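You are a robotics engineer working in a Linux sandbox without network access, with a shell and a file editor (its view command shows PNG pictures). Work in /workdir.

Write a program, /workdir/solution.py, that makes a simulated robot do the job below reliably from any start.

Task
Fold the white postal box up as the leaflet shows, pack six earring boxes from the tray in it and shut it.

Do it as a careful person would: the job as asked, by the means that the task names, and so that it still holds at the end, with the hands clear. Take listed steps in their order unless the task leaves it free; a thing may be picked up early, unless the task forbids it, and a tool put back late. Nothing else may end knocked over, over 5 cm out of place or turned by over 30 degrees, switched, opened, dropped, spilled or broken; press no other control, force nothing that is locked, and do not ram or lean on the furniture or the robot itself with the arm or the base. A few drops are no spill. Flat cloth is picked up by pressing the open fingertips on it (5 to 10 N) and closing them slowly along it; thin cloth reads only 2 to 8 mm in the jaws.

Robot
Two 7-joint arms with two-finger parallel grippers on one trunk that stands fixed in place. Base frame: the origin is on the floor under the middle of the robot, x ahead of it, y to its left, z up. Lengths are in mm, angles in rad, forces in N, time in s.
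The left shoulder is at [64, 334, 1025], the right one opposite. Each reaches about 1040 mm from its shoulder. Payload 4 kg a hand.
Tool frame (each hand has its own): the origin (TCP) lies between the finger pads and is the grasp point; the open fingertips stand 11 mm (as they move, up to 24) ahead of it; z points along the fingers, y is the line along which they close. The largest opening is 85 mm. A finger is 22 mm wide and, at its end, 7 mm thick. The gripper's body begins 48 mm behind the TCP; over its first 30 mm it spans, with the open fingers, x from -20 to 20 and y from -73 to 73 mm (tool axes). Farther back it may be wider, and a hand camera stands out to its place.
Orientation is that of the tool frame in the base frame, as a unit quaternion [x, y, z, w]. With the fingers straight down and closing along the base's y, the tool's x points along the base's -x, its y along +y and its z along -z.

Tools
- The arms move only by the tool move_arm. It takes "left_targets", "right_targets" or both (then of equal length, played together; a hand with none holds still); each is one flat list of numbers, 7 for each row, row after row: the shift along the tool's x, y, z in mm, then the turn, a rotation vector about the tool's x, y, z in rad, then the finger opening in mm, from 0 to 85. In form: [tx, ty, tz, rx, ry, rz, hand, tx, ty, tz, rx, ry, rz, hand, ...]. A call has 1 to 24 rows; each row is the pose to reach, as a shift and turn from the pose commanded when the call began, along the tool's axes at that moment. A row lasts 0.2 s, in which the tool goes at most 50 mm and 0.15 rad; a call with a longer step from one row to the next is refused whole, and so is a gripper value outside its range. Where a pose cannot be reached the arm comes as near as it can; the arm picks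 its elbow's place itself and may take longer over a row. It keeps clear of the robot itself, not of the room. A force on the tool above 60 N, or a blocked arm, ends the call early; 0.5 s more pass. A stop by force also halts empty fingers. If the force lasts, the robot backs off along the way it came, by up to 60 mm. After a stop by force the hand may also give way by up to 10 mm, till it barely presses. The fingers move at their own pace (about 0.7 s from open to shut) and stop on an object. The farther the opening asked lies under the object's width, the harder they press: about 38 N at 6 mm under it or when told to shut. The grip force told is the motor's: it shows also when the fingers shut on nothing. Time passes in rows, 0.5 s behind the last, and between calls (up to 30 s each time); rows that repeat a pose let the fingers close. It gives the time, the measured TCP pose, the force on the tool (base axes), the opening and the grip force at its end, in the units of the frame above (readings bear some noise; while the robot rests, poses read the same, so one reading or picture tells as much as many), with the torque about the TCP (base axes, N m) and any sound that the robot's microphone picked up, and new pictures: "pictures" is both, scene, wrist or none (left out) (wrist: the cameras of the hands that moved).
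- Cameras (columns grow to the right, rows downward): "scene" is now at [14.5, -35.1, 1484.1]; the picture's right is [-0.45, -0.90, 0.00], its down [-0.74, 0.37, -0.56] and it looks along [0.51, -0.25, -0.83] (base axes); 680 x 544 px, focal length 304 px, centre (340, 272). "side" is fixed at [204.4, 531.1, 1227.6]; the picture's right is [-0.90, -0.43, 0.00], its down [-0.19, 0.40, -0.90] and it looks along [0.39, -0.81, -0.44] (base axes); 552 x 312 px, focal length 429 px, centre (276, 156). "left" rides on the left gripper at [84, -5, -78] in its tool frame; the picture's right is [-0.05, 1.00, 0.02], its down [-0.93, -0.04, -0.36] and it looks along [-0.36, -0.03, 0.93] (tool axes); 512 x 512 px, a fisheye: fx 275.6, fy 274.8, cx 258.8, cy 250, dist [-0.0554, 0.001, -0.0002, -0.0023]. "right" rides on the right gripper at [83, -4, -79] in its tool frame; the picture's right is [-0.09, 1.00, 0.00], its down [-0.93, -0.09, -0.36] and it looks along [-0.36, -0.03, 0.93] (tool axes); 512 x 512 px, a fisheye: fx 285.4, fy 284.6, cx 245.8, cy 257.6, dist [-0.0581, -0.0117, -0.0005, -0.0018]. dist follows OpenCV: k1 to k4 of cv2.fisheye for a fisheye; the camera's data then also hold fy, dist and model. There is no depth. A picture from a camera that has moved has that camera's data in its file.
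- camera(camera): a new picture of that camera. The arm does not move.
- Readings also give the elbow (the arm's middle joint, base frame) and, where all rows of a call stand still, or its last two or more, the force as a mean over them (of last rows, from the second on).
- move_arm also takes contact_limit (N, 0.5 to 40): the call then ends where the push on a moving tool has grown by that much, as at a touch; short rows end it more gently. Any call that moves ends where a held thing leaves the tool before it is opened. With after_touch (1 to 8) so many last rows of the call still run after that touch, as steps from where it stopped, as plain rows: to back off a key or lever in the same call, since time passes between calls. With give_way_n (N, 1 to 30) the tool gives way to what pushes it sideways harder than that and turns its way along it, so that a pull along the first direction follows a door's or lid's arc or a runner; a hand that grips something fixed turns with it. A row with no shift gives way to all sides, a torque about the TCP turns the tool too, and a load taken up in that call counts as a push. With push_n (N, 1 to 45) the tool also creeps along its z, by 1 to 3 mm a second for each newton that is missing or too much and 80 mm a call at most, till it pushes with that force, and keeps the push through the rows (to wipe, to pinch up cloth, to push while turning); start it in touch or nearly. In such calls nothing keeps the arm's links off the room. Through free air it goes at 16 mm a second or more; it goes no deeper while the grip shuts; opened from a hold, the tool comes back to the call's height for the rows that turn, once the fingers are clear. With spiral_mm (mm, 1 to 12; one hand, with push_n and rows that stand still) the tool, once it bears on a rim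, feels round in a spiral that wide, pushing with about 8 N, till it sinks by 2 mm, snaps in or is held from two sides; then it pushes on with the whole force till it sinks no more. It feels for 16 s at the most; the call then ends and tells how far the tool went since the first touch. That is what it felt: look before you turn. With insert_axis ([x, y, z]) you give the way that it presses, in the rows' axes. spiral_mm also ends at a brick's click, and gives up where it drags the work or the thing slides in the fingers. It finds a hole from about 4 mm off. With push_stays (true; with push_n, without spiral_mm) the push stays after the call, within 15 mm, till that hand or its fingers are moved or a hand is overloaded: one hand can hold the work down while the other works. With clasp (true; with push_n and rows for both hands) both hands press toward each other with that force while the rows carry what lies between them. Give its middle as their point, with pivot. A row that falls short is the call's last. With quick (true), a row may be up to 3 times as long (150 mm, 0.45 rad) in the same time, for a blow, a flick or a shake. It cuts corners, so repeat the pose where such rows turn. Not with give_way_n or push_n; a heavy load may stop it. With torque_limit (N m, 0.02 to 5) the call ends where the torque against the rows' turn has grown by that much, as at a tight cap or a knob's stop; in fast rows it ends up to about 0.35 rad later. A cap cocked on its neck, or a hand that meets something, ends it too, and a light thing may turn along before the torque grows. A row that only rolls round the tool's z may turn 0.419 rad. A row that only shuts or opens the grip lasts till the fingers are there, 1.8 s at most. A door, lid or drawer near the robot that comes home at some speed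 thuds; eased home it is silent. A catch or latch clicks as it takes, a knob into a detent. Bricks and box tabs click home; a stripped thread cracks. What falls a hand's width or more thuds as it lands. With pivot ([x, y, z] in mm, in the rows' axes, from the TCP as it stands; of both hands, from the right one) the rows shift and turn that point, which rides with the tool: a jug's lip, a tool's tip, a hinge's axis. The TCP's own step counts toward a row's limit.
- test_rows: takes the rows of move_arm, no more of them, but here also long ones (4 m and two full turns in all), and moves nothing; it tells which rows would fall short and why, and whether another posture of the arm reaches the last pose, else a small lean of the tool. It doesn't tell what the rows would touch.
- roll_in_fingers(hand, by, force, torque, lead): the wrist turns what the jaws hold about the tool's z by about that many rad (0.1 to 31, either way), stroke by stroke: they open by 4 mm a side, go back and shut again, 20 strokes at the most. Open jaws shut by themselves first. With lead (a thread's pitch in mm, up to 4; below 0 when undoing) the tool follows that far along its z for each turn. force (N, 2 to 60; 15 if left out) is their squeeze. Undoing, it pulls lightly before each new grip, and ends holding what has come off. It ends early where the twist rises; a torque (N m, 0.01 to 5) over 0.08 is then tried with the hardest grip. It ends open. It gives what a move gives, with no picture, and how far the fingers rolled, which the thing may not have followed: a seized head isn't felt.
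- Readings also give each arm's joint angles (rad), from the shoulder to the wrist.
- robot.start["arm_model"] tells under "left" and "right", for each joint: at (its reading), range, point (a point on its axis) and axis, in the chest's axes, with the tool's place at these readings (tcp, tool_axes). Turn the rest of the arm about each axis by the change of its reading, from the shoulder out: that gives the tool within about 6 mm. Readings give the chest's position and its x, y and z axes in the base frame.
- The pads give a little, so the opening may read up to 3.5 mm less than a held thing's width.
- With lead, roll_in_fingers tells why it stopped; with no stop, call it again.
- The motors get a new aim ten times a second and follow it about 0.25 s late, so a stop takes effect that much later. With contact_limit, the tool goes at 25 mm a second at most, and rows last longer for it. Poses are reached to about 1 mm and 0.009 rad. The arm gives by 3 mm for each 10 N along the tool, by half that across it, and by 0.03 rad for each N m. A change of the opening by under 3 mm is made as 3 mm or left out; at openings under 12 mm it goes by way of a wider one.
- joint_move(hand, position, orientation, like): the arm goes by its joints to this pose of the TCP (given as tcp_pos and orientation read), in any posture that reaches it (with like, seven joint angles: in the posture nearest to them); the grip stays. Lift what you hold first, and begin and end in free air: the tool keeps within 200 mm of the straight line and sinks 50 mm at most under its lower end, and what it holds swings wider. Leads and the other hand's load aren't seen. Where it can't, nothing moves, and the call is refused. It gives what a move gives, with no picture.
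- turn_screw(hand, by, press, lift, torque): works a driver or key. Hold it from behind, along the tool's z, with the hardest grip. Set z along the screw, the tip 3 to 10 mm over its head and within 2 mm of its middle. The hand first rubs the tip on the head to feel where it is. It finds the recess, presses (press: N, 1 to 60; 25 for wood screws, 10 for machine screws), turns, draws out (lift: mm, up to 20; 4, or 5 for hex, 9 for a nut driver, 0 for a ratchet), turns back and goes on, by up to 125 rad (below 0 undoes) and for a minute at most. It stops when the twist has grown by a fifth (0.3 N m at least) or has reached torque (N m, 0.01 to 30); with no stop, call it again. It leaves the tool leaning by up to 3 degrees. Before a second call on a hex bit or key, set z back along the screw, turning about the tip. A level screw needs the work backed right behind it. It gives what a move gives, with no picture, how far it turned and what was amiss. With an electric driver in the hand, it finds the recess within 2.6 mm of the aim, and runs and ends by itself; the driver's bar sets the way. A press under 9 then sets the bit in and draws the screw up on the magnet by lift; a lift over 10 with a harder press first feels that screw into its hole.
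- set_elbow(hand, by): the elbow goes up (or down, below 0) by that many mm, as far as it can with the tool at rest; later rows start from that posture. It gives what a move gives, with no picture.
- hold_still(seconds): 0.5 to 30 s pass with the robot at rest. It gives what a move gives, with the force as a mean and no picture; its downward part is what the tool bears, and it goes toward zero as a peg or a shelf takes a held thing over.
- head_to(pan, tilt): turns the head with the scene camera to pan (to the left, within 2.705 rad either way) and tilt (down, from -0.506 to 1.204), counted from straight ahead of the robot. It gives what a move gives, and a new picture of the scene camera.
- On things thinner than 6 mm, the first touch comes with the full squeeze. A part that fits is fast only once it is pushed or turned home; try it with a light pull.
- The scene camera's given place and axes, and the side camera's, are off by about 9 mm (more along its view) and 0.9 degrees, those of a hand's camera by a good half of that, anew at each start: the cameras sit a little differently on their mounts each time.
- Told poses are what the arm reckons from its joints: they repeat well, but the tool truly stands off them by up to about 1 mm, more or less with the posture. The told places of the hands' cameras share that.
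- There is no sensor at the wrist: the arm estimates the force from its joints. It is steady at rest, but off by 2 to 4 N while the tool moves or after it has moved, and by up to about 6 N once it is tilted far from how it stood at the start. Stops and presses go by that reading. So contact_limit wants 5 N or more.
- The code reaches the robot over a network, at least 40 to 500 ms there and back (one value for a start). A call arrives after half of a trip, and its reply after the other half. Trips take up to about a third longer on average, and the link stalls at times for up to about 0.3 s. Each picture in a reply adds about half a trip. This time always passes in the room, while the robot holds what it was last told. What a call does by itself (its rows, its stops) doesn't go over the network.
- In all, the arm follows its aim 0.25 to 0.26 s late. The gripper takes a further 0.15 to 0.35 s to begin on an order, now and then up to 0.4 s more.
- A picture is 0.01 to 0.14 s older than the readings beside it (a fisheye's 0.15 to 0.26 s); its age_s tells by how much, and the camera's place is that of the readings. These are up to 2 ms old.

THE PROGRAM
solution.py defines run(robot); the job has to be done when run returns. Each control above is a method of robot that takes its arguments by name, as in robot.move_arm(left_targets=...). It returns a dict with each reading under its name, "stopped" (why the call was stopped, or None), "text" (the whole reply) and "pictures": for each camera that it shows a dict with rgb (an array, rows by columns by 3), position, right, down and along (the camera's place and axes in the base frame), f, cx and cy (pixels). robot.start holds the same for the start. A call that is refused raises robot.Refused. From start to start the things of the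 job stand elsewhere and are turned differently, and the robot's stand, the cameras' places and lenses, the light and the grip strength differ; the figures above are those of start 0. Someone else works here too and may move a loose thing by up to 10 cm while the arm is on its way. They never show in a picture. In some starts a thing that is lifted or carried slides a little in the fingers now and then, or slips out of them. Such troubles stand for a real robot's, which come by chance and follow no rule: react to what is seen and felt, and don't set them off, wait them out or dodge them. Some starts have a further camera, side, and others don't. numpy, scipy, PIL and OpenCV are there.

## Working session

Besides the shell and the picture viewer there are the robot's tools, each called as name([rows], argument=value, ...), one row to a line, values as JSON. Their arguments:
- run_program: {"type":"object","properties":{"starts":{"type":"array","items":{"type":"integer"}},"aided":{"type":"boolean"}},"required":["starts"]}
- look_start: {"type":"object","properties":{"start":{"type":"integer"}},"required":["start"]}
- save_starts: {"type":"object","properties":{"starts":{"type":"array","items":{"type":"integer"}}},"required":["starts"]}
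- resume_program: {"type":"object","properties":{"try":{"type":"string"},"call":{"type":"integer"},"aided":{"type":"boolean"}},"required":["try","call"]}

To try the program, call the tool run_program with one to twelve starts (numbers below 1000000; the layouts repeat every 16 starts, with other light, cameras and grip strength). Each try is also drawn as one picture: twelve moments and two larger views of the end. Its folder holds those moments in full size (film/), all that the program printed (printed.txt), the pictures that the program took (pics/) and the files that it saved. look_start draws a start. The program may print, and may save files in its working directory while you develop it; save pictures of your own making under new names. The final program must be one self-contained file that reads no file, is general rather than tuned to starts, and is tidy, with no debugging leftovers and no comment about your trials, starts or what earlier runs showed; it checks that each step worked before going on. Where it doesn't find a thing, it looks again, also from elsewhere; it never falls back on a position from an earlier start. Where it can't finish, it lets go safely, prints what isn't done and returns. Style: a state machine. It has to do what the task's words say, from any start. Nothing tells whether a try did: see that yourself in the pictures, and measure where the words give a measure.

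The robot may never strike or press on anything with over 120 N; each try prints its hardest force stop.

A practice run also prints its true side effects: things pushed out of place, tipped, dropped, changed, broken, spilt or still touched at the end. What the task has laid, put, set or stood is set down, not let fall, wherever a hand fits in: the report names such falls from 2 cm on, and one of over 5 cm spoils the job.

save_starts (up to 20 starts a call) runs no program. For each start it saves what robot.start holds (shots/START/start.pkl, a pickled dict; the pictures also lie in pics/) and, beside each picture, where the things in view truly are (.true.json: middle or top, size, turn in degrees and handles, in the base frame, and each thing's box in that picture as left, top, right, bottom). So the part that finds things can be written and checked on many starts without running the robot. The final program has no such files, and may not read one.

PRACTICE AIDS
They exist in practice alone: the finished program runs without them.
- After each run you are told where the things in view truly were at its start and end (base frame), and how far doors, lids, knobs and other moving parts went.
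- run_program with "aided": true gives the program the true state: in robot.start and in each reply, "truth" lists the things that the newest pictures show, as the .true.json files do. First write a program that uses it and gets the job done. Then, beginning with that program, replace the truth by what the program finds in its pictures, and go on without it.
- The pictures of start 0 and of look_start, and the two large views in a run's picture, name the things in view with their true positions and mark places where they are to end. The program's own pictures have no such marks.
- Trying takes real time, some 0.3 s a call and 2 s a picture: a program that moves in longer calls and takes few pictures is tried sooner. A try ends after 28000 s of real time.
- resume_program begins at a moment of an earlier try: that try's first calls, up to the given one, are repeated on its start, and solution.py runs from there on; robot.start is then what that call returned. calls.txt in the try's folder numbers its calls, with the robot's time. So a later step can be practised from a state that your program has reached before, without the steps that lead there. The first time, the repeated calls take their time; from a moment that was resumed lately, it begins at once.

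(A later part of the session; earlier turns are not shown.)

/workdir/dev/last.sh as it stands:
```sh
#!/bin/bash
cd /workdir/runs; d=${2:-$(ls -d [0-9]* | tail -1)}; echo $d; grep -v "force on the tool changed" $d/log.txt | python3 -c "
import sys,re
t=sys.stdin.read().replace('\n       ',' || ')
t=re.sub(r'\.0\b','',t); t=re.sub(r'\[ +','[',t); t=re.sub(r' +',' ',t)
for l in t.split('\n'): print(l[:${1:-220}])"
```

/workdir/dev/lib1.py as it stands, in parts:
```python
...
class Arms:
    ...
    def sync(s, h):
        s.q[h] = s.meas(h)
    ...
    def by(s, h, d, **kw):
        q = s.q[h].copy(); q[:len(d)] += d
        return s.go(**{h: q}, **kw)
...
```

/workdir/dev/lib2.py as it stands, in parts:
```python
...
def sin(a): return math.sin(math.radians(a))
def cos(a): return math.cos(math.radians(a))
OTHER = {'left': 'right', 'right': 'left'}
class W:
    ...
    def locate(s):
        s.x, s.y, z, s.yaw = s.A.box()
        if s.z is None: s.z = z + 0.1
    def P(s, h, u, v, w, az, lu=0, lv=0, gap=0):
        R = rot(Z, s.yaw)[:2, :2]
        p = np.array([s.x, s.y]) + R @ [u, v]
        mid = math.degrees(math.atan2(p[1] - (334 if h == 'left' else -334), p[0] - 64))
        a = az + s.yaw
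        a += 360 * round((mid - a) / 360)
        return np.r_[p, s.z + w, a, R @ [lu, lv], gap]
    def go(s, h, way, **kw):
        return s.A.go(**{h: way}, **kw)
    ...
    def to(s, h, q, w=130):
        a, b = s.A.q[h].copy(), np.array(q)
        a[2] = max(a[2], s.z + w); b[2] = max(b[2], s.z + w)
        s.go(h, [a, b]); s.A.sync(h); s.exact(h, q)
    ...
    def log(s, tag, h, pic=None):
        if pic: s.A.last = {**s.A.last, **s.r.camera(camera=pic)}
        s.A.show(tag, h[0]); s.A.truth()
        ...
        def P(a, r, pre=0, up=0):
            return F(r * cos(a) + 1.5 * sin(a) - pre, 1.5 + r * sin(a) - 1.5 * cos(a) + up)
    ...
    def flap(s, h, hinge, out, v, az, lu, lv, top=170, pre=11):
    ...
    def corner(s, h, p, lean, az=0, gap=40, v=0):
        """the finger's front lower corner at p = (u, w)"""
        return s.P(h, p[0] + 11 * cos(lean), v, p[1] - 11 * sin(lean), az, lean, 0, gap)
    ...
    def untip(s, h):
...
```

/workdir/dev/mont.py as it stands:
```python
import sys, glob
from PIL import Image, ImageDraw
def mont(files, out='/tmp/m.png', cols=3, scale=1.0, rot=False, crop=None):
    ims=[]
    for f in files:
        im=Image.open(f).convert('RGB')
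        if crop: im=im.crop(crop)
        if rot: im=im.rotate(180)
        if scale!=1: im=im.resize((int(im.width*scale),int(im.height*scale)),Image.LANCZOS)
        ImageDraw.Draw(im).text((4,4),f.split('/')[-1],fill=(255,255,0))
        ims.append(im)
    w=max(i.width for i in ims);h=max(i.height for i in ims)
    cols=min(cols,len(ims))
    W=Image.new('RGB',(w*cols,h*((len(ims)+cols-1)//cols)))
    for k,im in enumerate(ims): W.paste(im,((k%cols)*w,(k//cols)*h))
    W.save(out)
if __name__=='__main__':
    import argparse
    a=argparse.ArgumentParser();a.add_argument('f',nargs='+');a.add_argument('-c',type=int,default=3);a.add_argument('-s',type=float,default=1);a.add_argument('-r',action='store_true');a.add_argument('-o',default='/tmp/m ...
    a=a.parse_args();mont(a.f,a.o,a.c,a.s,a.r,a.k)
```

View /workdir/runs/034_start1/film.png

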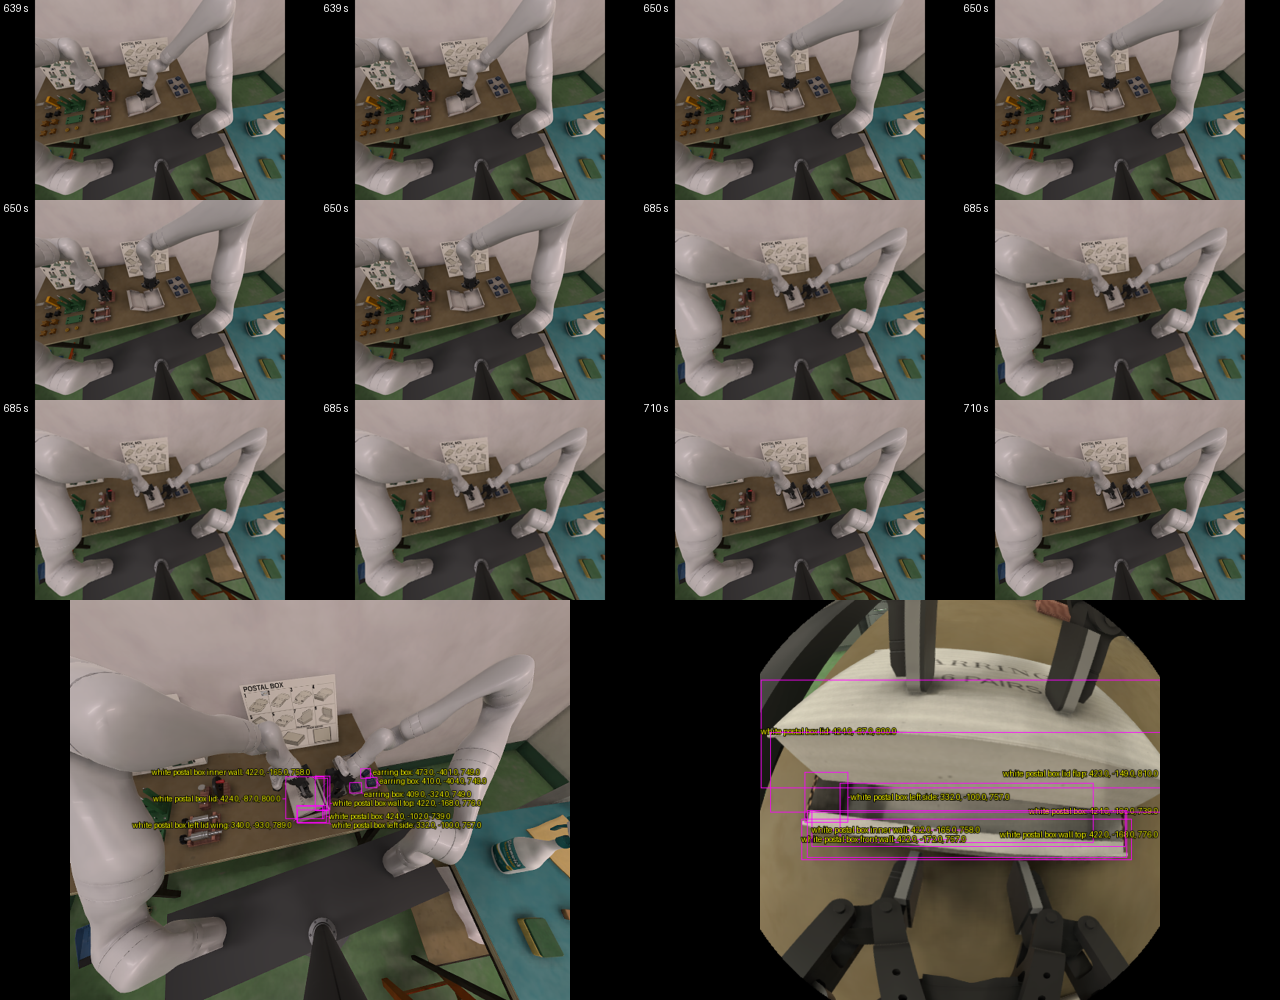

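View /tmp/leaf.png

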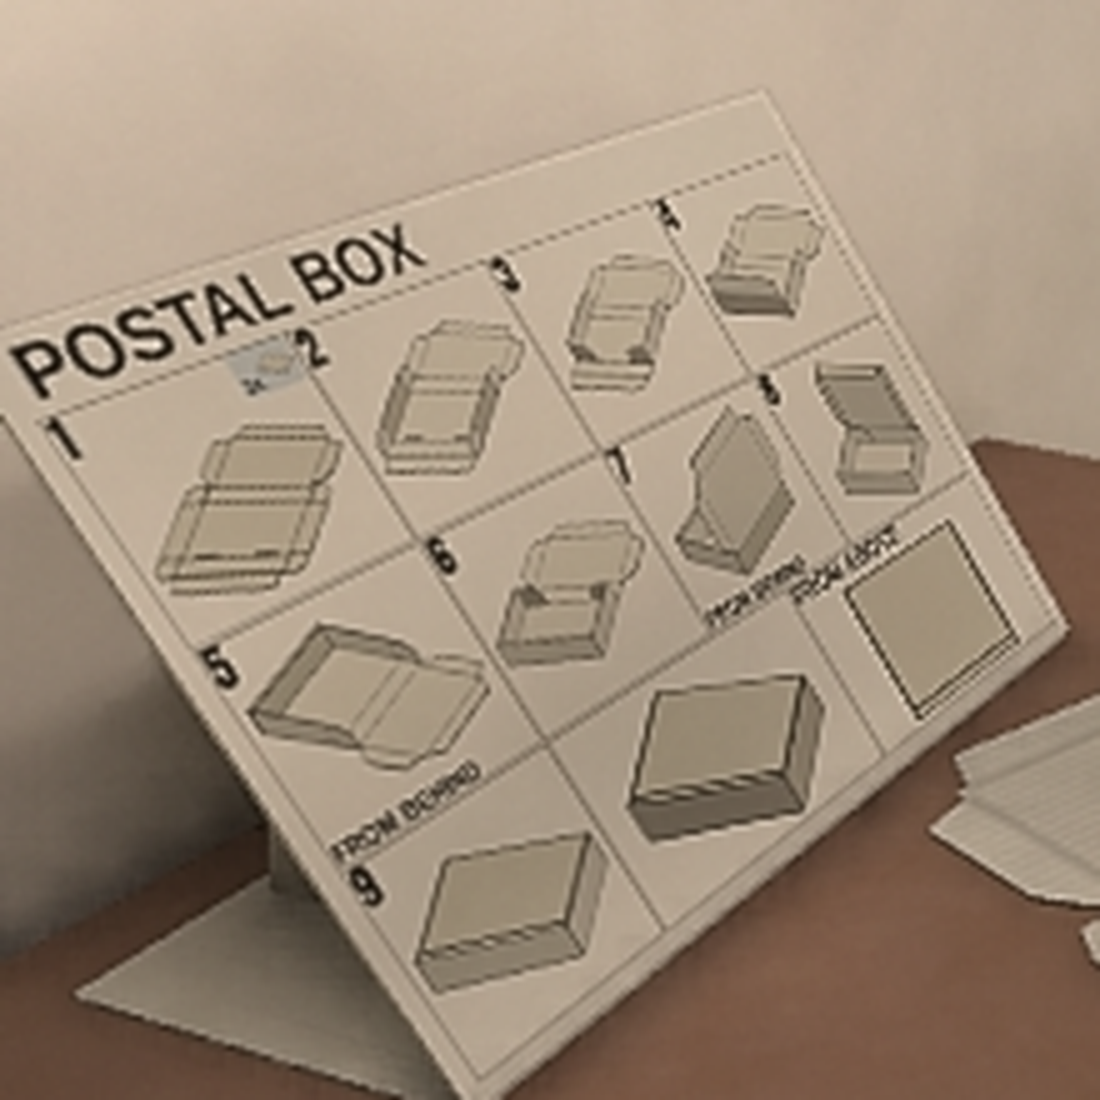

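```bash
cd /workdir/dev && ./last.sh 200 032_start1; tail -12 ../runs/032_start1/solution.py; awk '$1>=212' ../runs/032_start1/calls.txt | tr '\n' ';' | sed 's/ s move_arm//g'; tail -5 ../runs/033_start1/solution.py;  ./last.sh 200 033_start1
```

```text
032_start1
[5] tipped t=472.6 | r [396.4 51.8 748.7] e=[0.7 -0.4 -0.4] f=[1.4 0.2 1. ] g=0 || [423, -87, 781] 89 38 bw=39.6 lbe=96.3 ls=91.7 l=3.7 lf=1.5 rbe=93.1 
[8] hold t=477.9 | r [396.9 52.8 741. ] e=[0. 0. 0.] f=[-1.9 -4.6 40.9] g=0 || [424, -83, 787] 89 42 bw=39.7 lbe=96.3 ls=91.7 l=2.5 lf=1.4 rbe=93.1 
lid frame 423.6906908778111 -100.72030774224399 {'name': 'white postal box', 'centre': [424, -83, 787], 'size': [183, 138, 3], 'yaw': -1, 'tilt': 42, 'foot_top_z': [739, 834]}
[12] edge t=485.9 | l [554.5 77. 737.7] e=[4.7 -0.1 2.6] f=[6.2 -1. 0.4] g=40.9 || [424, -83, 787] 89 42 bw=39.7 lbe=96.3 ls=91.7 l=2.5 lf=1.4 rbe=93.1 
[13] first t=489.5 | l [557.7 76.8 742.5] e=[-0.8 -0.2 0.4] f=[-0.1 -1.1 -0.7] g=40.9 || [424, -83, 787] 89 42 bw=39.7 lbe=96.3 ls=91.7 l=2.5 lf=1.4 rbe=93.1 rlw=6.6 
[14] lift t=493.2 | l [540.7 77.4 759.9] e=[3.2 0.1 0.4] f=[4.7 0.5 -1.6] g=40.9 || [424, -83, 787] 89 42 bw=39.7 lbe=96.3 ls=91.7 l=2.5 lf=1.4 rbe=93.1 rlw=60.2 
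[15] top t=496.3 | l [503.9 77.4 744.3] e=[0.2 -0.5 2.3] f=[0.4 0.5 4.4] g=40.9 || [424, -83, 787] 89 42 bw=39.7 lbe=96.3 ls=91.7 l=2.5 lf=1.4 rbe=93.1 rlw=169.1 
[15] held t=509.4 | l [503.8 77.4 743.8] e=[0.1 -0.5 1.8] f=[0.4 0.3 4.1] g=40.9 || [424, -83, 787] 89 42 bw=39.7 lbe=96.3 ls=91.7 l=2.5 lf=1.4 rbe=93.1 rlw=170.4 
[16] rest t=511.6 | l [546.7 77.2 760.3] e=[-0.2 0. -0.3] f=[-1.1 -0.1 -0.1] g=40.9 || [424, -83, 787] 89 42 bw=39.7 lbe=96.3 ls=91.7 l=2.5 lf=1.4 rbe=93.1 rlw=102.3 
[19] back t=519.8 | r [394. -4.9 803.5] e=[0. 0. 0.] f=[1.3 -0.4 0.9] g=0 || [424, -85, 783] 89 39 bw=39.4 fw=89.2 iw=88.3 lbe=96.3 ls=91.7 l=2.2 rbe=93.1 wt=90.6 
[23] tipped t=531.5 | r [456.7 67.6 748.9] e=[0.1 -0.5 -0.1] f=[1.4 0.8 0.9] g=0 || [424, -85, 783] 89 39 bw=39.4 lbe=96.3 l=2.2 lf=1.4 rbe=93.1 rlw=102.3 rs=91.8 
[26] hold t=536.8 | r [457.5 68.2 740.7] e=[0. 0. 0.] f=[0.5 -5.6 40.1] g=0 || [424, -84, 786] 89 41 bw=39.5 lbe=96.3 l=2 lf=1.4 rbe=93.1 rlw=102.3 rs=91.8 
lid frame 423.7046173410224 -100.92246119921614 {'name': 'white postal box', 'centre': [424, -84, 786], 'size': [183, 138, 3], 'yaw': -1, 'tilt': 41, 'foot_top_z': [739, 833]}
[30] edge t=548 | l [299.8 80.8 737.1] e=[-4.1 -0.4 2. ] f=[-8.8 0.7 7.7] g=41.2 || [424, -84, 786] 89 41 bw=39.5 lbe=96.3 l=2 lf=1.4 rbe=93.1 rlw=102.3 rs=91.8 
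[31] first t=551.5 | l [295.8 81.7 741.8] e=[-0. 0.4 -0.3] f=[0.7 0.1 -2.1] g=40.9 || [423, -83, 786] 89 41 bw=39.5 lbe=96.3 llw=1.3 l=2 lf=1.4 rbe=93.1 rlw=102.3 rs=91.8 
[32] lift t=555.2 | l [310.6 81.4 759.7] e=[-6.2 0.4 0.2] f=[-11.3 -0.3 2.9] g=40.9 || [423, -83, 786] 89 41 bw=39.5 lbe=96.3 llw=52.3 l=2 lf=1.4 rbe=93.1 rlw=102.3 rs=91.8 
[33] top t=558.2 | l [350.4 80.5 743.4] e=[-0.1 0.1 1.4] f=[-1.7 0.6 3.6] g=40.9 || [423, -83, 786] 89 41 bw=39.5 lbe=96.3 llw=170.9 l=2 lf=1.4 rbe=93.1 rlw=102.3 rs=91.8 
[33] held t=571.3 | l [350.5 80.6 743.1] e=[-0. 0.2 1.1] f=[-1.4 0.5 2.8] g=40.9 || [423, -83, 786] 89 41 bw=39.5 lbe=96.3 llw=171.7 l=2 lf=1.4 rbe=93.1 rlw=102.3 rs=91.8 
[34] rest t=573.5 | l [307.5 81.5 760.6] e=[0.2 0.3 -0. ] f=[0.6 -1.4 -2. ] g=40.9 || [423, -83, 786] 89 41 bw=39.5 lbe=96.3 llw=103.1 l=2 lf=1.4 rbe=93.1 rlw=102.3 rs=91.8 
[37] back t=580.5 | r [449.8 -6.2 798.6] e=[0. 0. 0.] f=[0.7 -0.1 0.4] g=0 || [423, -85, 782] 89 39 bw=39.2 iw=88.3 lbe=96.3 l=1.8 rbe=93.1 rlw=102.3 rs=91.8 wt=90.6 
[41] tipped t=588.3 | r [426.6 69.5 749.5] e=[0.9 0.8 0.4] f=[2.7 -0.3 0.9] g=0 || [423, -85, 782] 89 39 bw=39.2 lbe=96.3 llw=103.1 ls=91.7 l=1.8 lf=1.4 rbe=93.1 rlw=102.3 
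[44] hold t=593.5 | r [428. 72.7 739.6] e=[0. 0. 0.] f=[-1.1 -10.1 42.3] g=0 || [423, -83, 785] 89 41 bw=39.3 lbe=96.3 llw=103.1 l=1.8 lf=1.4 rbe=93.1 rlw=102.3 rs=91.8 
lid frame 422.7046173410224 -99.92246119921614 {'name': 'white postal box', 'centre': [423, -83, 785], 'size': [183, 138, 3], 'yaw': -1, 'tilt': 41, 'foot_top_z': [739, 832]}
[49] edge t=606.6 | l [428.6 173.2 737.2] e=[1.2 3.2 2.1] f=[0.5 5.8 7. ] g=40.9 || [424, -83, 785] 89 41 bw=39.3 lbe=96.3 llw=103.1 l=1.8 lf=1.3 rbe=93.1 rlw=102.3 
[50] first t=610.6 | l [427.2 176.3 741.5] e=[-0.3 -0.9 -0.6] f=[0.3 -1.9 -1.5] g=40.9 || [424, -83, 785] 89 41 bw=39.3 lbe=96.3 llw=103.1 l=1.8 lf=1.6 rbe=93.1 rlw=102.3 
[51] lift t=614.3 | l [427.5 160.4 760.9] e=[0.3 4.9 1.4] f=[0.8 9.8 5.3] g=40.9 || [424, -83, 785] 89 41 bw=39.3 lbe=96.3 llw=103.1 l=1.8 lf=58 rbe=93.1 rlw=102.3 
[52] top t=617 | l [426.1 122.2 744.5] e=[-0.5 -0.3 2.5] f=[0.5 0.9 7.9] g=40.3 || [424, -83, 785] 89 41 bw=39.3 lbe=96.3 llw=103.1 l=1.8 lf=168.5 rbe=93.1 rlw=102.3 rs=91.8 
[52] held t=630.1 | l [426.2 122.2 744.4] e=[-0.4 -0.3 2.4] f=[0.5 0.9 7.3] g=40.3 || [424, -83, 785] 89 41 bw=39.3 lbe=96.3 llw=103.1 l=1.8 lf=168.6 rbe=93 rlw=102.3 rs=91.8 
[53] rest t=632.2 | l [427.1 165.5 760.6] e=[-0.2 -0.2 -0. ] f=[0. -1.1 0.3] g=40.3 || [424, -83, 785] 89 41 bw=39.3 lbe=96.3 llw=103.1 l=1.8 lf=101.2 rbe=93 rlw=102.3 
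[56] back t=638.8 | r [419.7 -3.7 802.5] e=[0. 0. 0.] f=[0.1 -0.4 -0.4] g=0 || [424, -85, 782] 89 39 bw=39.1 fw=89.2 iw=88.3 lbe=96.3 ls=91.7 rbe=93 rs=91.8 wt=90.6 
[62] side grab t=650.9 | r [332.7 -124.4 753.6] e=[0.9 -1. 0.5] f=[2. 0.9 1. ] g=0 || [424, -85, 782] 89 39 bw=39.1 fw=89.2 iw=88.3 lbe=96.3 ls=91.7 rbe=93 rs=91.8 wt=90.6 
[66] pre t=655.9 | l [428.5 114. 824.6] e=[1. -0.9 -0.4] f=[2.3 -0.8 -1.5] g=50.4 || [424, -85, 782] 89 39 fw=89.2 iw=88.3 lbe=96.3 llw=103.1 ls=91.7 l=1.6 lf=101.2 wt=90.6 
[67] close t=659.1 | l [427.1 49.4 873.2] e=[0.7 -0.3 0.1] f=[1.6 0.6 -0.8] g=50.4 || [424, -85, 782] 89 39 bw=39.1 fw=89.2 iw=88.3 lbe=96.3 ls=91.7 l=1.6 lf=101.2 wt=90.6 
[68] close t=662.2 | l [425.2 -23.5 880.4] e=[0.1 -0.2 -0. ] f=[0.8 0.3 -0.7] g=50.4 || [424, -85, 782] 89 39 bw=39.1 fw=89.2 iw=88.3 lbe=96.3 ls=91.7 rbe=93 rs=91.8 wt=90.6 
[69] close t=664.3 | l [425.3 -55. 859. ] e=[0.7 -0.7 -0.2] f=[1.2 -0.6 -1. ] g=50.4 || [424, -85, 782] 89 39 bw=39.1 fw=89.2 iw=88.3 lbe=96.3 ls=91.7 rbe=93 rs=91.8 wt=90.6 
[70] close t=666.1 | l [424.6 -69. 843.2] e=[0.3 -0.9 -0.3] f=[1.2 0.7 -0.1] g=50.4 || [424, -85, 782] 89 39 bw=39.1 fw=89.2 iw=88.3 lbe=96.3 ls=91.7 rbe=93 rs=91.8 wt=90.6 
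[71] close t=667.8 | l [424.5 -74.3 828.2] e=[0.3 0. -0.2] f=[0.2 0.6 -0.5] g=50.4 || [424, -85, 782] 89 39 bw=39.1 fw=89.2 iw=88.3 lbe=96.3 ls=91.7 rbe=93 rs=91.8 wt=90.6 
[73] backstop t=673.1 | r [421.9 -163.8 749.3] e=[-0.7 0.7 -0.7] f=[3.1 0.8 0.2] g=50 || [424, -85, 782] 89 39 bw=39.1 fw=89.2 iw=88.3 lbe=96.3 ls=91.7 rbe=93 rs=91.8 wt=90.6 
[74] close t=675 | l [424.3 -81.6 810.8] e=[0.2 -0.2 -0.1] f=[1.8 -0.1 0.5] g=50.4 || [424, -85, 782] 89 39 bw=39.1 fw=89.2 iw=88.3 lbe=96.3 ls=91.7 rbe=93 rs=91.8 wt=90.6 
[75] close t=676.7 | l [424.7 -84.6 797.6] e=[0.7 -0.6 0.3] f=[0.2 -0.8 0.2] g=50.4 || [424, -85, 782] 89 39 bw=39.1 fw=89.2 iw=88.3 lbe=96.3 ls=91.7 rbe=93 rs=91.8 wt=90.6 
[76] close t=678.4 | l [425.1 -86.1 789.1] e=[1.1 -0.1 -0.6] f=[1.5 -0.6 -0.3] g=50.4 || [424, -85, 782] 89 39 bw=39.1 fw=89.2 iw=88.3 lbe=96.3 ls=91.7 rbe=93 rs=91.8 wt=90.6 
[77] close t=679.9 | l [424.5 -87.5 783.5] e=[0.5 -0.4 -0. ] f=[1.1 -0.8 0.2] g=50.4 || [423, -98, 760] 89 18 bw=39.1 fw=89.2 iw=88.3 lbe=96.3 ls=91.6 rbe=93 rs=91.8 wt=90.6 
[78] close t=681.4 | l [424.1 -96.7 783. ] e=[0.3 -0.4 0.3] f=[1.5 0.3 -0.3] g=50.4 || [423, -99, 755] 89 14 bw=39.4 fw=89.2 iw=88.3 lbe=96.3 ls=91.6 rbe=93 rs=91.8 wt=90.6 
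[79] close t=682.6 | l [423.7 -97.8 777.9] e=[-0.1 -0.4 -0.1] f=[1.9 -0.6 0.1] g=50.4 || [423, -99, 755] 89 14 bw=39.4 fw=89.2 iw=88.3 lbe=96.3 ls=91.6 rbe=93 rs=91.8 wt=90.6 
[80] close t=683.9 | l [424.6 -97.9 773.5] e=[0.8 -0.3 0.2] f=[1.1 0.1 -0.5] g=50.4 || [423, -99, 755] 89 14 bw=39.4 fw=89.2 iw=88.3 lbe=96.3 ls=91.6 rbe=93 rs=91.8 wt=90.6 
[81] close t=685.2 | l [424.7 -98.4 769.6] e=[0.9 -0.8 0.3] f=[0.6 0.2 0.3] g=50.4 || [423, -99, 755] 89 14 bw=39.4 fw=89.2 iw=88.3 lbe=96.3 ls=91.6 rbe=93 rs=91.8 wt=90.6 
[82] close t=686.5 | l [423.9 -98.2 765.4] e=[0.1 -0.6 0.1] f=[1.5 -0.8 -1. ] g=50.4 || [423, -99, 755] 89 14 bw=39.4 fw=89.2 iw=88.3 lbe=96.3 ls=91.6 rbe=93 rs=91.8 wt=90.6 
[83] off t=689.6 | l [423.8 -98. 813.7] e=[0. -0.4 0.4] f=[0.8 0.6 -1.1] g=50.4 || [423, -99, 755] 89 14 bw=39.4 fw=89.2 iw=88.3 lbe=96.3 ls=91.6 rbe=93 rs=91.8 wt=90.6 
[83] off t=700.7 | l [423.9 -97.8 813.3] e=[0.1 -0.2 -0. ] f=[0.8 0.6 -1.1] g=50.4 || [423, -99, 755] 89 14 bw=39.4 fw=89.2 iw=88.3 lbe=96.3 ls=91.6 rbe=93 rs=91.8 wt=90.6 

        for q in (L(82, 25, 90), L(78, 16, 90), L(78, 11, 90), L(78, 7, 90), L(92, 6, 90), L(93, 3, 90), L(93, 0, 90), L(93, 0, 90, off=-4), L(93, 0, 90, off=-8)):
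            s.go(h, q, step=5); s.log('close', h, 'side')
        s.go(h, L(93, 0, 90, off=40), step=5); s.log('off', h, 'side')
        s.A.last = s.r.hold_still(seconds=10); s.log('off', h, 'side')
def run(robot):
    w = W(robot); A = w.A
    w.locate()
    w.go('left', w.P('left', 300, 0, 220, 0, gap=40))
    w.flap('left', (180, -88), -90, 30, 90, -12, 10)
    w.flap('left', (180, 88), 90, -30, -90, -12, -10)
    w.flap('left', (235, 0), 0, 0, -90, -25, 0, pre=13)
    w.close('left')
212 458.7;213 459.8;214 460.0 s camera;215 461.5;216 467.1;217 468.0;218 469.0;219 472.6;220 472.9 s camera;221 474.4;222 476.2;223 477.9;224 478.1 s camera;225 481.6;226 483.1;227 484.0;228 485.9;229 489.5;230 493.2;231 496.3;232 496.6 s camera;233 509.4 s hold_still;234 511.6;235 513.9;236 516.2;237 519.8;238 520.0 s camera;239 521.5;240 527.0;241 528.0;242 531.5;243 531.8 s camera;244 533.4;245 535.1;246 536.8;247 537.1 s camera;248 542.8;249 544.1;250 545.8;251 548.0;252 551.5;253 555.2;254 558.2;255 558.5 s camera;256 571.3 s hold_still;257 573.5;258 575.1;259 576.8;260 580.5;261 580.8 s camera;262 582.2;263 583.8;264 584.7;265 588.3;266 588.5 s camera;267 590.1;268 591.8;269 593.5;270 593.8 s camera;271 599.4;272 602.4;273 603.7;274 604.7;275 606.6;276 610.6;277 614.3;278 617.0;279 617.3 s camera;280 630.1 s hold_still;281 632.2;282 633.9;283 634.8;284 638.8;285 639.1 s camera;286 640.7;287 644.8;288 646.1;289 647.0;290 648.7;291 650.9;292 651.8;293 653.4;294 654.9;295 655.9;296 656.1 s camera;297 659.1;298 659.4 s camera;299 662.2;300 662.5 s camera;301 664.3;302 664.6 s camera;303 666.1;304 666.4 s camera;305 667.8;306 668.1 s camera;307 670.6;308 673.1;309 673.3 s camera;310 675.0;311 675.2 s camera;312 676.7;313 676.9 s camera;314 678.4;315 678.6 s camera;316 679.9;317 680.1 s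 camera;318 681.4;319 681.6 s camera;320 682.6;321 682.9 s camera;322 683.9;323 684.1 s camera;324 685.2;325 685.5 s camera;326 686.5;327 686.7 s camera;328 689.6;329 689.9 s camera;330 700.7 s hold_still;331 700.9 s camera;        s.rise(h, 150); s.log('free', h, 'scene'); s.locate()
def run(robot):
    w = W(robot); A = w.A
    w.untip('right')
    w.close('left')
033_start1
[4] untipped t=648 | r [424.3 -91.9 739.6] e=[0.4 -0.1 0.6] f=[0.8 -0.7 3.2] g=0 || [423, -102, 739] 89 0 bw=40.6 fw=89.2 iw=88.3 lbe=96.3 ls=91.7 rbe=93 rs=91.8 wt=90.6 
[5] free t=650 | r [423.9 -92. 887.8] e=[0. 0. 0.] f=[0.4 -0.3 0.3] g=0 || [423, -102, 739] 89 0 bw=40.6 fw=89.2 iw=88.3 llw=103.1 l=2.9 lf=101.2 rlw=102.2 wt=90.6 
[10] side grab t=660.1 | r [330.8 -140.9 753.4] e=[0. -0.5 0.3] f=[2.7 3.1 1.1] g=0 || [419, -69, 739] 81 0 fw=89.2 iw=88.5 lbe=96.2 ls=91.6 l=3 lf=101.2 rs=91.8 wt=90.4 
[14] pre t=664.8 | l [426. 97.1 824.6] e=[-0.5 -0.8 -0.4] f=[2.3 -0.8 -1.3] g=50 || [422, -75, 742] 83 3 fw=89.2 iw=88.5 llw=103.1 ls=91.6 l=2.5 lf=99.6 rlw=102.2 wt=90.4 
[15] close t=668.1 | l [426.2 31.8 873.4] e=[0.8 -0.9 0.2] f=[2.6 -0.2 -1.1] g=50 || [422, -74, 739] 82 0 fw=89.2 iw=88.5 llw=103.1 ls=91.6 l=2.5 lf=99.6 rlw=102.2 wt=90.4 
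[16] close t=671.2 | l [424.5 -40.6 879.7] e=[0.5 -0.3 -0.7] f=[1.1 -0.6 -0.3] g=50 || [422, -74, 739] 82 0 bw=33.7 fw=89.2 iw=88.5 lbe=96.2 llw=103.1 ls=91.6 l=2.5 wt=90.4 
[17] close t=673.3 | l [424. -71.4 858.1] e=[0.4 -0.1 -1.1] f=[1. -0.7 -0.7] g=50 || [422, -74, 739] 82 0 bw=33.7 fw=89.2 iw=88.5 lbe=96.2 ls=91.6 rbe=93 rs=91.8 wt=90.4 
[18] close t=675 | l [423.8 -86.1 843.5] e=[0.5 -1. 0. ] f=[0.2 0.7 -0.1] g=50 || [422, -74, 739] 82 0 bw=33.7 fw=89.2 iw=88.5 lbe=96.2 ls=91.6 rbe=93 rs=91.8 wt=90.4 
[19] close t=676.7 | l [423.8 -91.5 827.6] e=[0.7 -0.1 -0.8] f=[0.9 -0.5 -0.1] g=50 || [422, -74, 739] 82 0 bw=33.7 fw=89.2 iw=88.5 lbe=96.2 ls=91.6 rbe=93 rs=91.8 wt=90.4 
[21] backstop t=681.9 | r [421.5 -180.6 749.7] e=[-0.1 0.8 -0.3] f=[1.3 0.8 0.9] g=50.4 || [423, -73, 739] 82 0 bw=34 fw=89.2 iw=88.5 lbe=96.2 ls=91.6 rbe=93 rs=91.8 wt=90.4 
[22] close t=683.8 | l [424. -99.1 809.8] e=[0.9 -0.7 -1.1] f=[1. 0.4 -0.9] g=50 || [423, -73, 739] 82 0 bw=34 fw=89.2 iw=88.5 lbe=96.2 ls=91.6 rbe=93 rs=91.8 wt=90.4 
[23] close t=685.5 | l [424. -101. 796.4] e=[1. 0.1 -0.9] f=[0.7 -0.6 -0.2] g=50 || [423, -73, 739] 82 0 bw=34 fw=89.2 iw=88.5 lbe=96.2 ls=91.6 rbe=93 rs=91.8 wt=90.4 
[24] close t=687 | l [424.2 -103.1 788.7] e=[1.2 -0.1 -1. ] f=[0.6 -0.7 -0.1] g=50 || [423, -73, 739] 82 0 bw=34 fw=89.2 iw=88.5 lbe=96.2 ls=91.6 rbe=93 rs=91.8 wt=90.4 
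[25] close t=688.4 | l [424.2 -104.5 783. ] e=[1.3 -0.4 -0.5] f=[0.7 -0.3 -0.1] g=50 || [423, -73, 739] 82 0 bw=34 fw=89.2 iw=88.5 lbe=96.2 ls=91.6 rbe=93 rs=91.8 wt=90.4 
[26] close t=689.9 | l [423.8 -112.7 782. ] e=[1. 0.6 -0.8] f=[1.3 0.1 -1.2] g=50 || [423, -73, 739] 82 0 bw=34 fw=89.2 iw=88.5 lbe=96.2 ls=91.6 rbe=93 rs=91.8 wt=90.4 
[27] close t=691.1 | l [424.1 -114.4 777.2] e=[1.4 0. -0.8] f=[0.8 0.9 0.1] g=50 || [423, -73, 739] 82 0 bw=34 fw=89.2 iw=88.5 lbe=96.2 ls=91.6 rbe=93 rs=91.8 wt=90.4 
[28] close t=692.5 | l [424.2 -114.8 772.9] e=[1.5 -0.2 -0.4] f=[2.6 1. 0.8] g=50 || [423, -73, 739] 82 0 bw=34 fw=89.2 iw=88.5 lbe=96.2 ls=91.6 rbe=93 rs=91.8 wt=90.4 
[29] close t=693.8 | l [424.6 -114.6 768.5] e=[1.8 -0. -0.8] f=[1.4 -0.2 0.4] g=50 || [423, -73, 739] 82 0 bw=34 fw=89.2 iw=88.5 lbe=96.2 ls=91.6 rbe=93 rs=91.8 wt=90.4 
[30] close t=695 | l [423.5 -114.4 764.4] e=[0.7 0.2 -0.9] f=[2.8 -1.8 -0.2] g=50 || [423, -73, 739] 82 0 bw=34 fw=89.2 iw=88.5 lbe=96.2 ls=91.6 rbe=93 rs=91.8 wt=90.4 
[31] off t=698.1 | l [423.2 -114.7 812.5] e=[0.5 -0.1 -0.8] f=[1.8 -0.8 -2. ] g=50 || [423, -73, 739] 82 0 bw=34 fw=89.2 iw=88.5 lbe=96.2 ls=91.6 rbe=93 rs=91.8 wt=90.4 
[31] off t=709.2 | l [423.4 -114.7 812.4] e=[0.7 -0.1 -0.9] f=[1.8 -0.7 -2.1] g=50 || [423, -73, 739] 82 0 bw=34 fw=89.2 iw=88.5 lbe=96.2 ls=91.6 rbe=93 rs=91.8 wt=90.4 
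```

```bash
cd /workdir/dev && cat >> lib2.py <<'EOF'
    def close(s, h):
        o = OTHER[h]
        def S(gap, back=0): return s.P(o, -22 - back * sin(45), 91.5, 29 + back * cos(45), 0, -45, 0, gap)
        s.to(o, S(25, 60), w=130); s.go(o, S(25), step=15); s.go(o, [S(0)] * 5, step=100); s.log('side grab', o)
        s.A.by(o, [0, 0, -3])
        def L(b, e, r, lean=25, off=0):
            p = np.array([69 + 37 * cos(b), 1.5 + 37 * sin(b)]) + r * np.array([-cos(e), sin(e)]) + (1.5 + off) * np.array([sin(e), cos(e)])
            return s.corner(h, p, lean, gap=50)
        s.to(h, L(38, 140, 112, off=25), w=200); s.log('pre', h)
        for q in (L(65, 110, 112), L(90, 80, 110), L(90, 60, 100), L(90, 44, 95)):
            s.go(h, q, step=8); s.log('close', h)
        s.go(o, [S(20)] * 4 + [S(20, 70)], step=20)
        def B(u, w): return s.P(o, u - 11 * cos(40), 0, w - 11 * sin(40), 0, -40, 0, 50)
        s.A.sync(o); s.go(o, [B(-90, 70), B(-58, 52)], step=20); s.log('ramp', o, 'side')
        for q in (L(90, 25, 95), L(90, 18, 95), L(90, 14, 95), L(90, 10, 95), L(90, 7, 95)):
            s.go(h, q, step=4); s.log('close', h, 'side')
        s.go(o, [B(-90, 60), B(-80, 20), B(-72, 20)], step=20); s.log('backstop', o, 'side')
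        for q in (L(92, 3, 95), L(93, 0, 95), L(93, 0, 95, off=-4), L(93, 0, 95, off=-10)):
            s.go(h, q, step=5); s.log('close', h, 'side')
        s.go(h, L(93, 0, 90, off=20), step=5); s.log('off', h, 'side')
        s.A.last = s.r.hold_still(seconds=10); s.log('off', h, 'right')
EOF
cat > e7.py <<'EOF'
def run(robot):
    w = W(robot); A = w.A
    w.locate(); w.z = 737.1; w.y = -101
    w.flap('left', (235, 0), 0, 0, -90, -25, 0, pre=13, top=145)
    w.untip('right')
    w.close('left')
EOF
cat lib1.py lib2.py e7.py > ../solution.py
```

```text
(no output)
```

resume_program(try="032_start1", call=261, aided=true)

```text
start 1: the program ran to its end; ended at 717 s after 74 calls; force stops 0; side effects: post box lid is still touched; picture: runs/035_start1/film.png
truly, at the start (base frame, mm): white postal box middle [412.0, -138.0, 739.0], turned -90.0 degrees; earring box middle [409.0, -324.0, 749.0], turned -1.0 degrees; white postal box inside top [414.0, -138.0, 740.0], turned -90.0 degrees; earring box middle [477.0, -338.0, 749.0], turned 33.0 degrees; earring box middle [410.0, -404.0, 749.0], turned 84.0 degrees; earring box middle [473.0, -401.0, 749.0], turned -71.0 degrees; earring box middle [570.0, -402.0, 749.0], turned -66.0 degrees; earring box middle [556.0, -318.0, 749.0], turned 87.0 degrees; white postal box left side middle [412.0, -28.0, 739.0], turned to 0.0 degrees (shut 90.0, open 0.0); white postal box left front ear middle [323.0, -29.0, 739.0], turned to 0.0 degrees (shut 90.0, open 0.0); white postal box left back ear middle [499.0, -28.0, 739.0], turned to 0.0 degrees (shut 90.0, open 0.0); white postal box front wall middle [325.0, -139.0, 739.0], turned to -0.0 degrees (shut 90.0, open 0.0); white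 postal box wall top middle [303.0, -139.0, 739.0], turned to -0.0 degrees (shut 90.0, open 0.0); white postal box inner wall middle [281.0, -139.0, 739.0], turned to 0.0 degrees (shut 90.0, open 0.0); white postal box back wall middle [500.0, -138.0, 739.0], turned to -0.0 degrees (shut 90.0, open 0.0); white postal box left lid wing middle [585.0, -37.0, 739.0], turned to 0.0 degrees (shut 90.0, open 0.0)
truly, at the end (base frame, mm): white postal box middle [425.0, -97.0, 739.0], turned -1.0 degrees; earring box middle [409.0, -324.0, 749.0], turned -1.0 degrees; white postal box inside top [425.0, -96.0, 740.0], turned -1.0 degrees; earring box middle [477.0, -338.0, 749.0], turned 33.0 degrees; earring box middle [410.0, -404.0, 749.0], turned 84.0 degrees; earring box middle [473.0, -401.0, 749.0], turned -71.0 degrees; earring box middle [570.0, -402.0, 749.0], turned -66.0 degrees; earring box middle [556.0, -318.0, 749.0], turned 87.0 degrees; white postal box lid middle [425.0, -89.0, 784.0], turned to 87.5 degrees (shut 90.0, open 0.0); white postal box wall top middle [424.0, -163.0, 776.0], turned to 90.8 degrees (shut 90.0, open 0.0); white postal box inner wall middle [424.0, -160.0, 757.0], turned to 88.1 degrees (shut 90.0, open 0.0); white postal box lid flap middle [424.0, -165.0, 798.0], turned to -14.4 degrees (shut 90.0, open 0.0); white postal box left lid wing middle [341.0, -92.0, 771.0], turned to 102.8 degrees (shut 90.0, open 0.0); white postal box right lid wing middle [509.0, -94.0, 771.0], turned to 102.2 degrees (shut 90.0, open 0.0); white postal box back wall middle [426.0, -27.0, 757.0], turned to 84.9 degrees (shut 90.0, open 0.0); white postal box left side middle [333.0, -96.0, 757.0], turned to 90.0 degrees (shut 90.0, open 0.0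)
truly, parts that move: white postal box left side turns from 90 (shut) to 0 (open) degrees: 0 at the start, 0 to 91.7 on the way, 90 at the end; white postal box left front ear turns from 90 (shut) to 0 (open) degrees: 0 at the start, 0 to 0 on the way, 0 at the end; white postal box left back ear turns from 90 (shut) to 0 (open) degrees: 0 at the start, 0 to 96.8 on the way, 96.3 at the end; white postal box front wall turns from 90 (shut) to 0 (open) degrees: -0 at the start, -0 to 89.2 on the way, 89.2 at the end; white postal box wall top turns from 90 (shut) to 0 (open) degrees: -0 at the start, -0 to 90.8 on the way, 90.8 at the end; white postal box inner wall turns from 90 (shut) to 0 (open) degrees: 0 at the start, 0 to 88.3 on the way, 88.1 at the end; white postal box back wall turns from 90 (shut) to 0 (open) degrees: -0 at the start, -0 to 91.2 on the way, 84.9 at the end; white postal box left lid wing turns from 90 (shut) to 0 (open) degrees: 0 at the start, 0 to 171.7 on the way, 102.8 at the end
```

```bash
cd /workdir/dev && ./last.sh 220
```

```text
035_start1
[4] tipped t=588.1 | r [425.6 52. 748.9] e=[-0.1 -0.7 -0.1] f=[2.9 0.1 0.5] g=0 || [423, -85, 782] 89 39 bw=39.2 lbe=96.3 llw=103.1 ls=91.7 l=1.8 lf=1.4 rbe=93.1 rlw=102.3 
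[7] hold t=593.4 | r [427.3 55.2 739.7] e=[0. 0. 0.] f=[-0.8 -6.8 40.7] g=0 || [423, -83, 785] 89 41 bw=39.2 lbe=96.3 llw=103.1 l=1.8 lf=1.4 rbe=93.1 rlw=102.3 rs=91.8 
lid frame 422.7046173410224 -99.92246119921614 {'name': 'white postal box', 'centre': [423, -83, 785], 'size': [183, 138, 3], 'yaw': -1, 'tilt': 41, 'foot_top_z': [739, 832]}
[12] edge t=606.5 | l [428.4 173.1 737.3] e=[1. 3. 2.2] f=[1.5 6.7 5. ] g=40.9 || [424, -83, 785] 89 41 bw=39.2 lbe=96.3 llw=103.1 l=1.8 lf=1 rbe=93.1 rlw=102.3 rs=91.8 
[13] first t=610.4 | l [427. 177. 743.] e=[-0.5 -0.1 0.9] f=[0.5 -1.2 -1.4] g=40.9 || [424, -83, 785] 89 41 bw=39.2 lbe=96.3 llw=103.1 l=1.8 lf=1.3 rbe=93.1 rlw=102.3 rs=91.8 
[14] lift t=614.1 | l [426.9 160.6 761.5] e=[-0.2 5.3 2. ] f=[0.5 9.5 4.1] g=40.9 || [424, -83, 785] 89 41 bw=39.2 lbe=96.3 llw=103.1 l=1.8 lf=57.2 rbe=93.1 rlw=102.3 rs=91.8 
[15] top t=616.9 | l [426.3 126.3 752.7] e=[-0.3 0.5 1.8] f=[1.3 1.7 4.4] g=40.9 || [424, -83, 785] 89 41 bw=39.2 lbe=96.3 llw=103.1 l=1.8 lf=145.2 rbe=93.1 rlw=102.3 rs=91.8 
[15] held t=629.9 | l [426.4 126.1 752.3] e=[-0.2 0.3 1.4] f=[1.6 1.2 3.7] g=40.9 || [424, -83, 785] 89 41 bw=39.2 lbe=96.3 llw=103.1 l=1.8 lf=146.3 rbe=93 rlw=102.3 rs=91.8 
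[16] rest t=631.9 | l [426.4 164.7 761.4] e=[-0.9 -0.9 0.8] f=[1.5 -1.4 -0.2] g=40.9 || [424, -83, 785] 89 41 bw=39.2 lbe=96.3 llw=103.1 l=1.8 lf=87.3 rbe=93 rlw=102.3 rs=91.8 
[19] back t=638.4 | r [419.8 -4.4 802.7] e=[0. 0. 0.] f=[0.4 0.7 0. ] g=0 || [424, -85, 782] 89 39 bw=39 fw=89.2 iw=88.3 lbe=96.3 ls=91.7 rbe=93 rs=91.8 wt=90.6 
[24] untipped t=648.7 | r [423.7 -91.7 739.8] e=[-0.2 0.1 0.9] f=[0.5 0.3 1.6] g=0 || [423, -102, 739] 89 0 bw=40.6 fw=89.2 iw=88.3 lbe=96.3 ls=91.6 rbe=93 rs=91.8 wt=90.6 
[25] free t=650.6 | r [424.3 -91.8 887.9] e=[0. 0. 0.] f=[1.8 -1.5 -0.1] g=0 || [423, -102, 739] 89 0 bw=40.6 fw=89.2 iw=88.3 l=2.9 lf=87.3 rbe=93 rlw=102.2 wt=90.6 
[30] side grab t=661.3 | r [331.5 -122.3 766.7] e=[0.4 0.1 0.6] f=[2.2 0.9 0.3] g=3.2 || [423, -100, 740] 89 1 bw=40.6 fw=89.2 iw=88.3 lbe=96.3 llw=103.1 ls=91 lf=87.3 wt=90.6 
[34] pre t=666.8 | l [425.7 108.4 807.6] e=[-1. -0.6 -0.9] f=[2.1 -2. -0.4] g=50.4 || [423, -100, 740] 89 1 fw=89.2 iw=88.3 lbe=96.3 ls=91 l=2.9 lf=87.3 rlw=102.2 wt=90.6 
[35] close t=670.1 | l [424.8 32.3 872.5] e=[-0.6 -0.1 0.2] f=[0.9 -0.3 -2.1] g=50.4 || [423, -101, 740] 89 1 fw=89.2 iw=88.3 lbe=96.3 ls=91 l=6.2 lf=87.3 rlw=102.2 wt=90.6 
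[36] close t=672.9 | l [423.8 -40.5 878.8] e=[-0.3 0.2 -0.8] f=[2.2 0.1 -0.6] g=50.8 || [424, -101, 740] 89 1 fw=89.2 iw=88.3 llw=103.1 ls=90.9 l=10.1 lf=87.3 rlw=102.2 wt=90.6 
[37] close t=674.6 | l [422.7 -71.5 858.1] e=[-0.8 0.3 -0.2] f=[1.1 0.8 -0.3] g=50.8 || [424, -101, 739] 89 0 fw=89.2 iw=88.3 llw=103.1 ls=90.1 l=29 lf=87.3 rlw=102.2 wt=90.6 
[38] close t=676.2 | l [422.5 -90.8 838.1] e=[-0.7 -0.5 0. ] f=[2.2 0.6 1. ] g=50.8 || [424, -101, 739] 89 0 fw=89.2 iw=88.3 llw=103.1 ls=90 l=45.1 lf=87.3 rlw=102.2 wt=90.6 
[40] ramp t=680.8 | r [421.2 -168.2 781. ] e=[-0.7 0.2 -1. ] f=[1.7 0.9 1.1] g=50.4 || [424, -102, 739] 89 0 bw=90.9 fw=89.2 iw=88.3 llw=103.1 l=44.7 lf=87.3 rlw=102.2 wt=90.6 
[41] close t=683.5 | l [422.3 -108.9 812.1] e=[-0.6 -0.4 -0.4] f=[0.7 1.2 0.9] g=50.8 || [423, -104, 739] 89 0 bw=90.9 fw=89.2 iw=88.3 llw=103 l=63.7 lf=87.3 rlw=102.2 wt=90.6 
[42] close t=686 | l [422.7 -111.5 806.5] e=[-0.2 1.4 4.8] f=[-1.3 6.5 10.6] g=51.1 || [423, -104, 739] 89 0 bw=91 fw=89.2 iw=88.3 llw=103 l=68.1 lf=85.2 rlw=102.2 wt=90.6 
[43] close t=687.4 | l [423. -112.4 805.3] e=[0.2 2.5 9.9] f=[-2.7 10.1 17.5] g=52.4 || [424, -104, 739] 89 0 bw=91.1 fw=89.2 iw=88.3 llw=103 l=68.8 lf=82.8 rlw=102.2 wt=90.6 
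[44] close t=688.9 | l [423.6 -113. 803.5] e=[0. 0. 0.] f=[-4.2 12. 26.9] g=53.6 || [424, -104, 739] 89 0 bw=91.2 fw=89.2 iw=88.3 llw=103 l=69.7 lf=79.8 rlw=102.2 wt=90.6 
[45] close t=692 | l [424.7 -111.1 794.4] e=[2. 6.1 10.4] f=[-4.8 24.9 45.7] g=54.7 || [425, -97, 739] 89 0 bw=89.2 fw=89.1 iw=88.3 llw=102 l=92.7 lf=-65.6 rlw=101.6 wt=90.8 
 note: ['stopped in row 1 (left hand): the held thing left the tool; the commanded pose is now the measured one']
[47] backstop t=695.4 | r [421.5 -181.4 749.8] e=[-0.1 1. -0.2] f=[2. 0.4 0.6] g=50.4 || [425, -97, 739] 89 0 bw=86.3 fw=89 iw=88.1 llw=102 l=96.5 lf=-60.3 rlw=101.5 wt=90.8 
[48] close t=696.9 | l [423.2 -120.1 776.8] e=[0.5 -1. -0.6] f=[-1.1 5.2 13.5] g=50.4 || [425, -97, 739] 89 0 bw=87.2 fw=89.1 iw=88.1 llw=102 l=96 lf=-67 rlw=101.5 wt=90.8 
[49] close t=699.3 | l [424.2 -121.6 775.4] e=[1.6 -1.6 3. ] f=[-0.5 6.5 18.9] g=52.7 || [425, -97, 739] 89 0 bw=87.1 fw=89 iw=88.1 llw=102 l=96.6 lf=-69.6 rlw=101.7 wt=90.8 
[50] close t=700.6 | l [424.1 -121.7 775.2] e=[1.5 -1.8 6.8] f=[-2. 8.1 24.8] g=53.3 || [425, -97, 739] 89 0 bw=87.1 fw=89 iw=88.1 llw=102.1 l=96.6 lf=-69.6 rlw=101.9 wt=90.8 
[51] close t=702.2 | l [424.2 -122.1 774.6] e=[1.5 -2.2 12.2] f=[-3.6 10.1 33.3] g=54.7 || [425, -97, 739] 89 0 bw=87.2 fw=89 iw=88.1 llw=102.5 l=96.6 lf=-70.1 rlw=102.4 wt=90.8 
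 note: ['stopped in row 7 (left hand): the held thing left the tool; the commanded pose is now the measured one']
[53] off t=705.6 | l [423.3 -114.8 792.4] e=[0.5 0.2 -0. ] f=[1.5 -0.7 -0.3] g=50 || [425, -97, 739] 89 0 bw=85 fw=89.2 iw=88.1 llw=102.8 l=87.5 lf=-14.4 rlw=102.2 wt=90.8 
[53] off t=716.7 | l [423.3 -114.7 792.7] e=[0.5 0.3 0.3] f=[1.5 -1.1 -0.1] g=50 || [425, -97, 739] 89 0 bw=84.9 iw=88.1 llw=102.8 ls=90 l=87.5 lf=-14.4 rlw=102.2 wt=90.8 
```

```bash
cd /workdir/runs/035_start1/pics && python3 ../../../dev/mont.py $(ls *side.png | tail -12 | head -9) -c 3 -s 1.0
```

```text
(no output)
```

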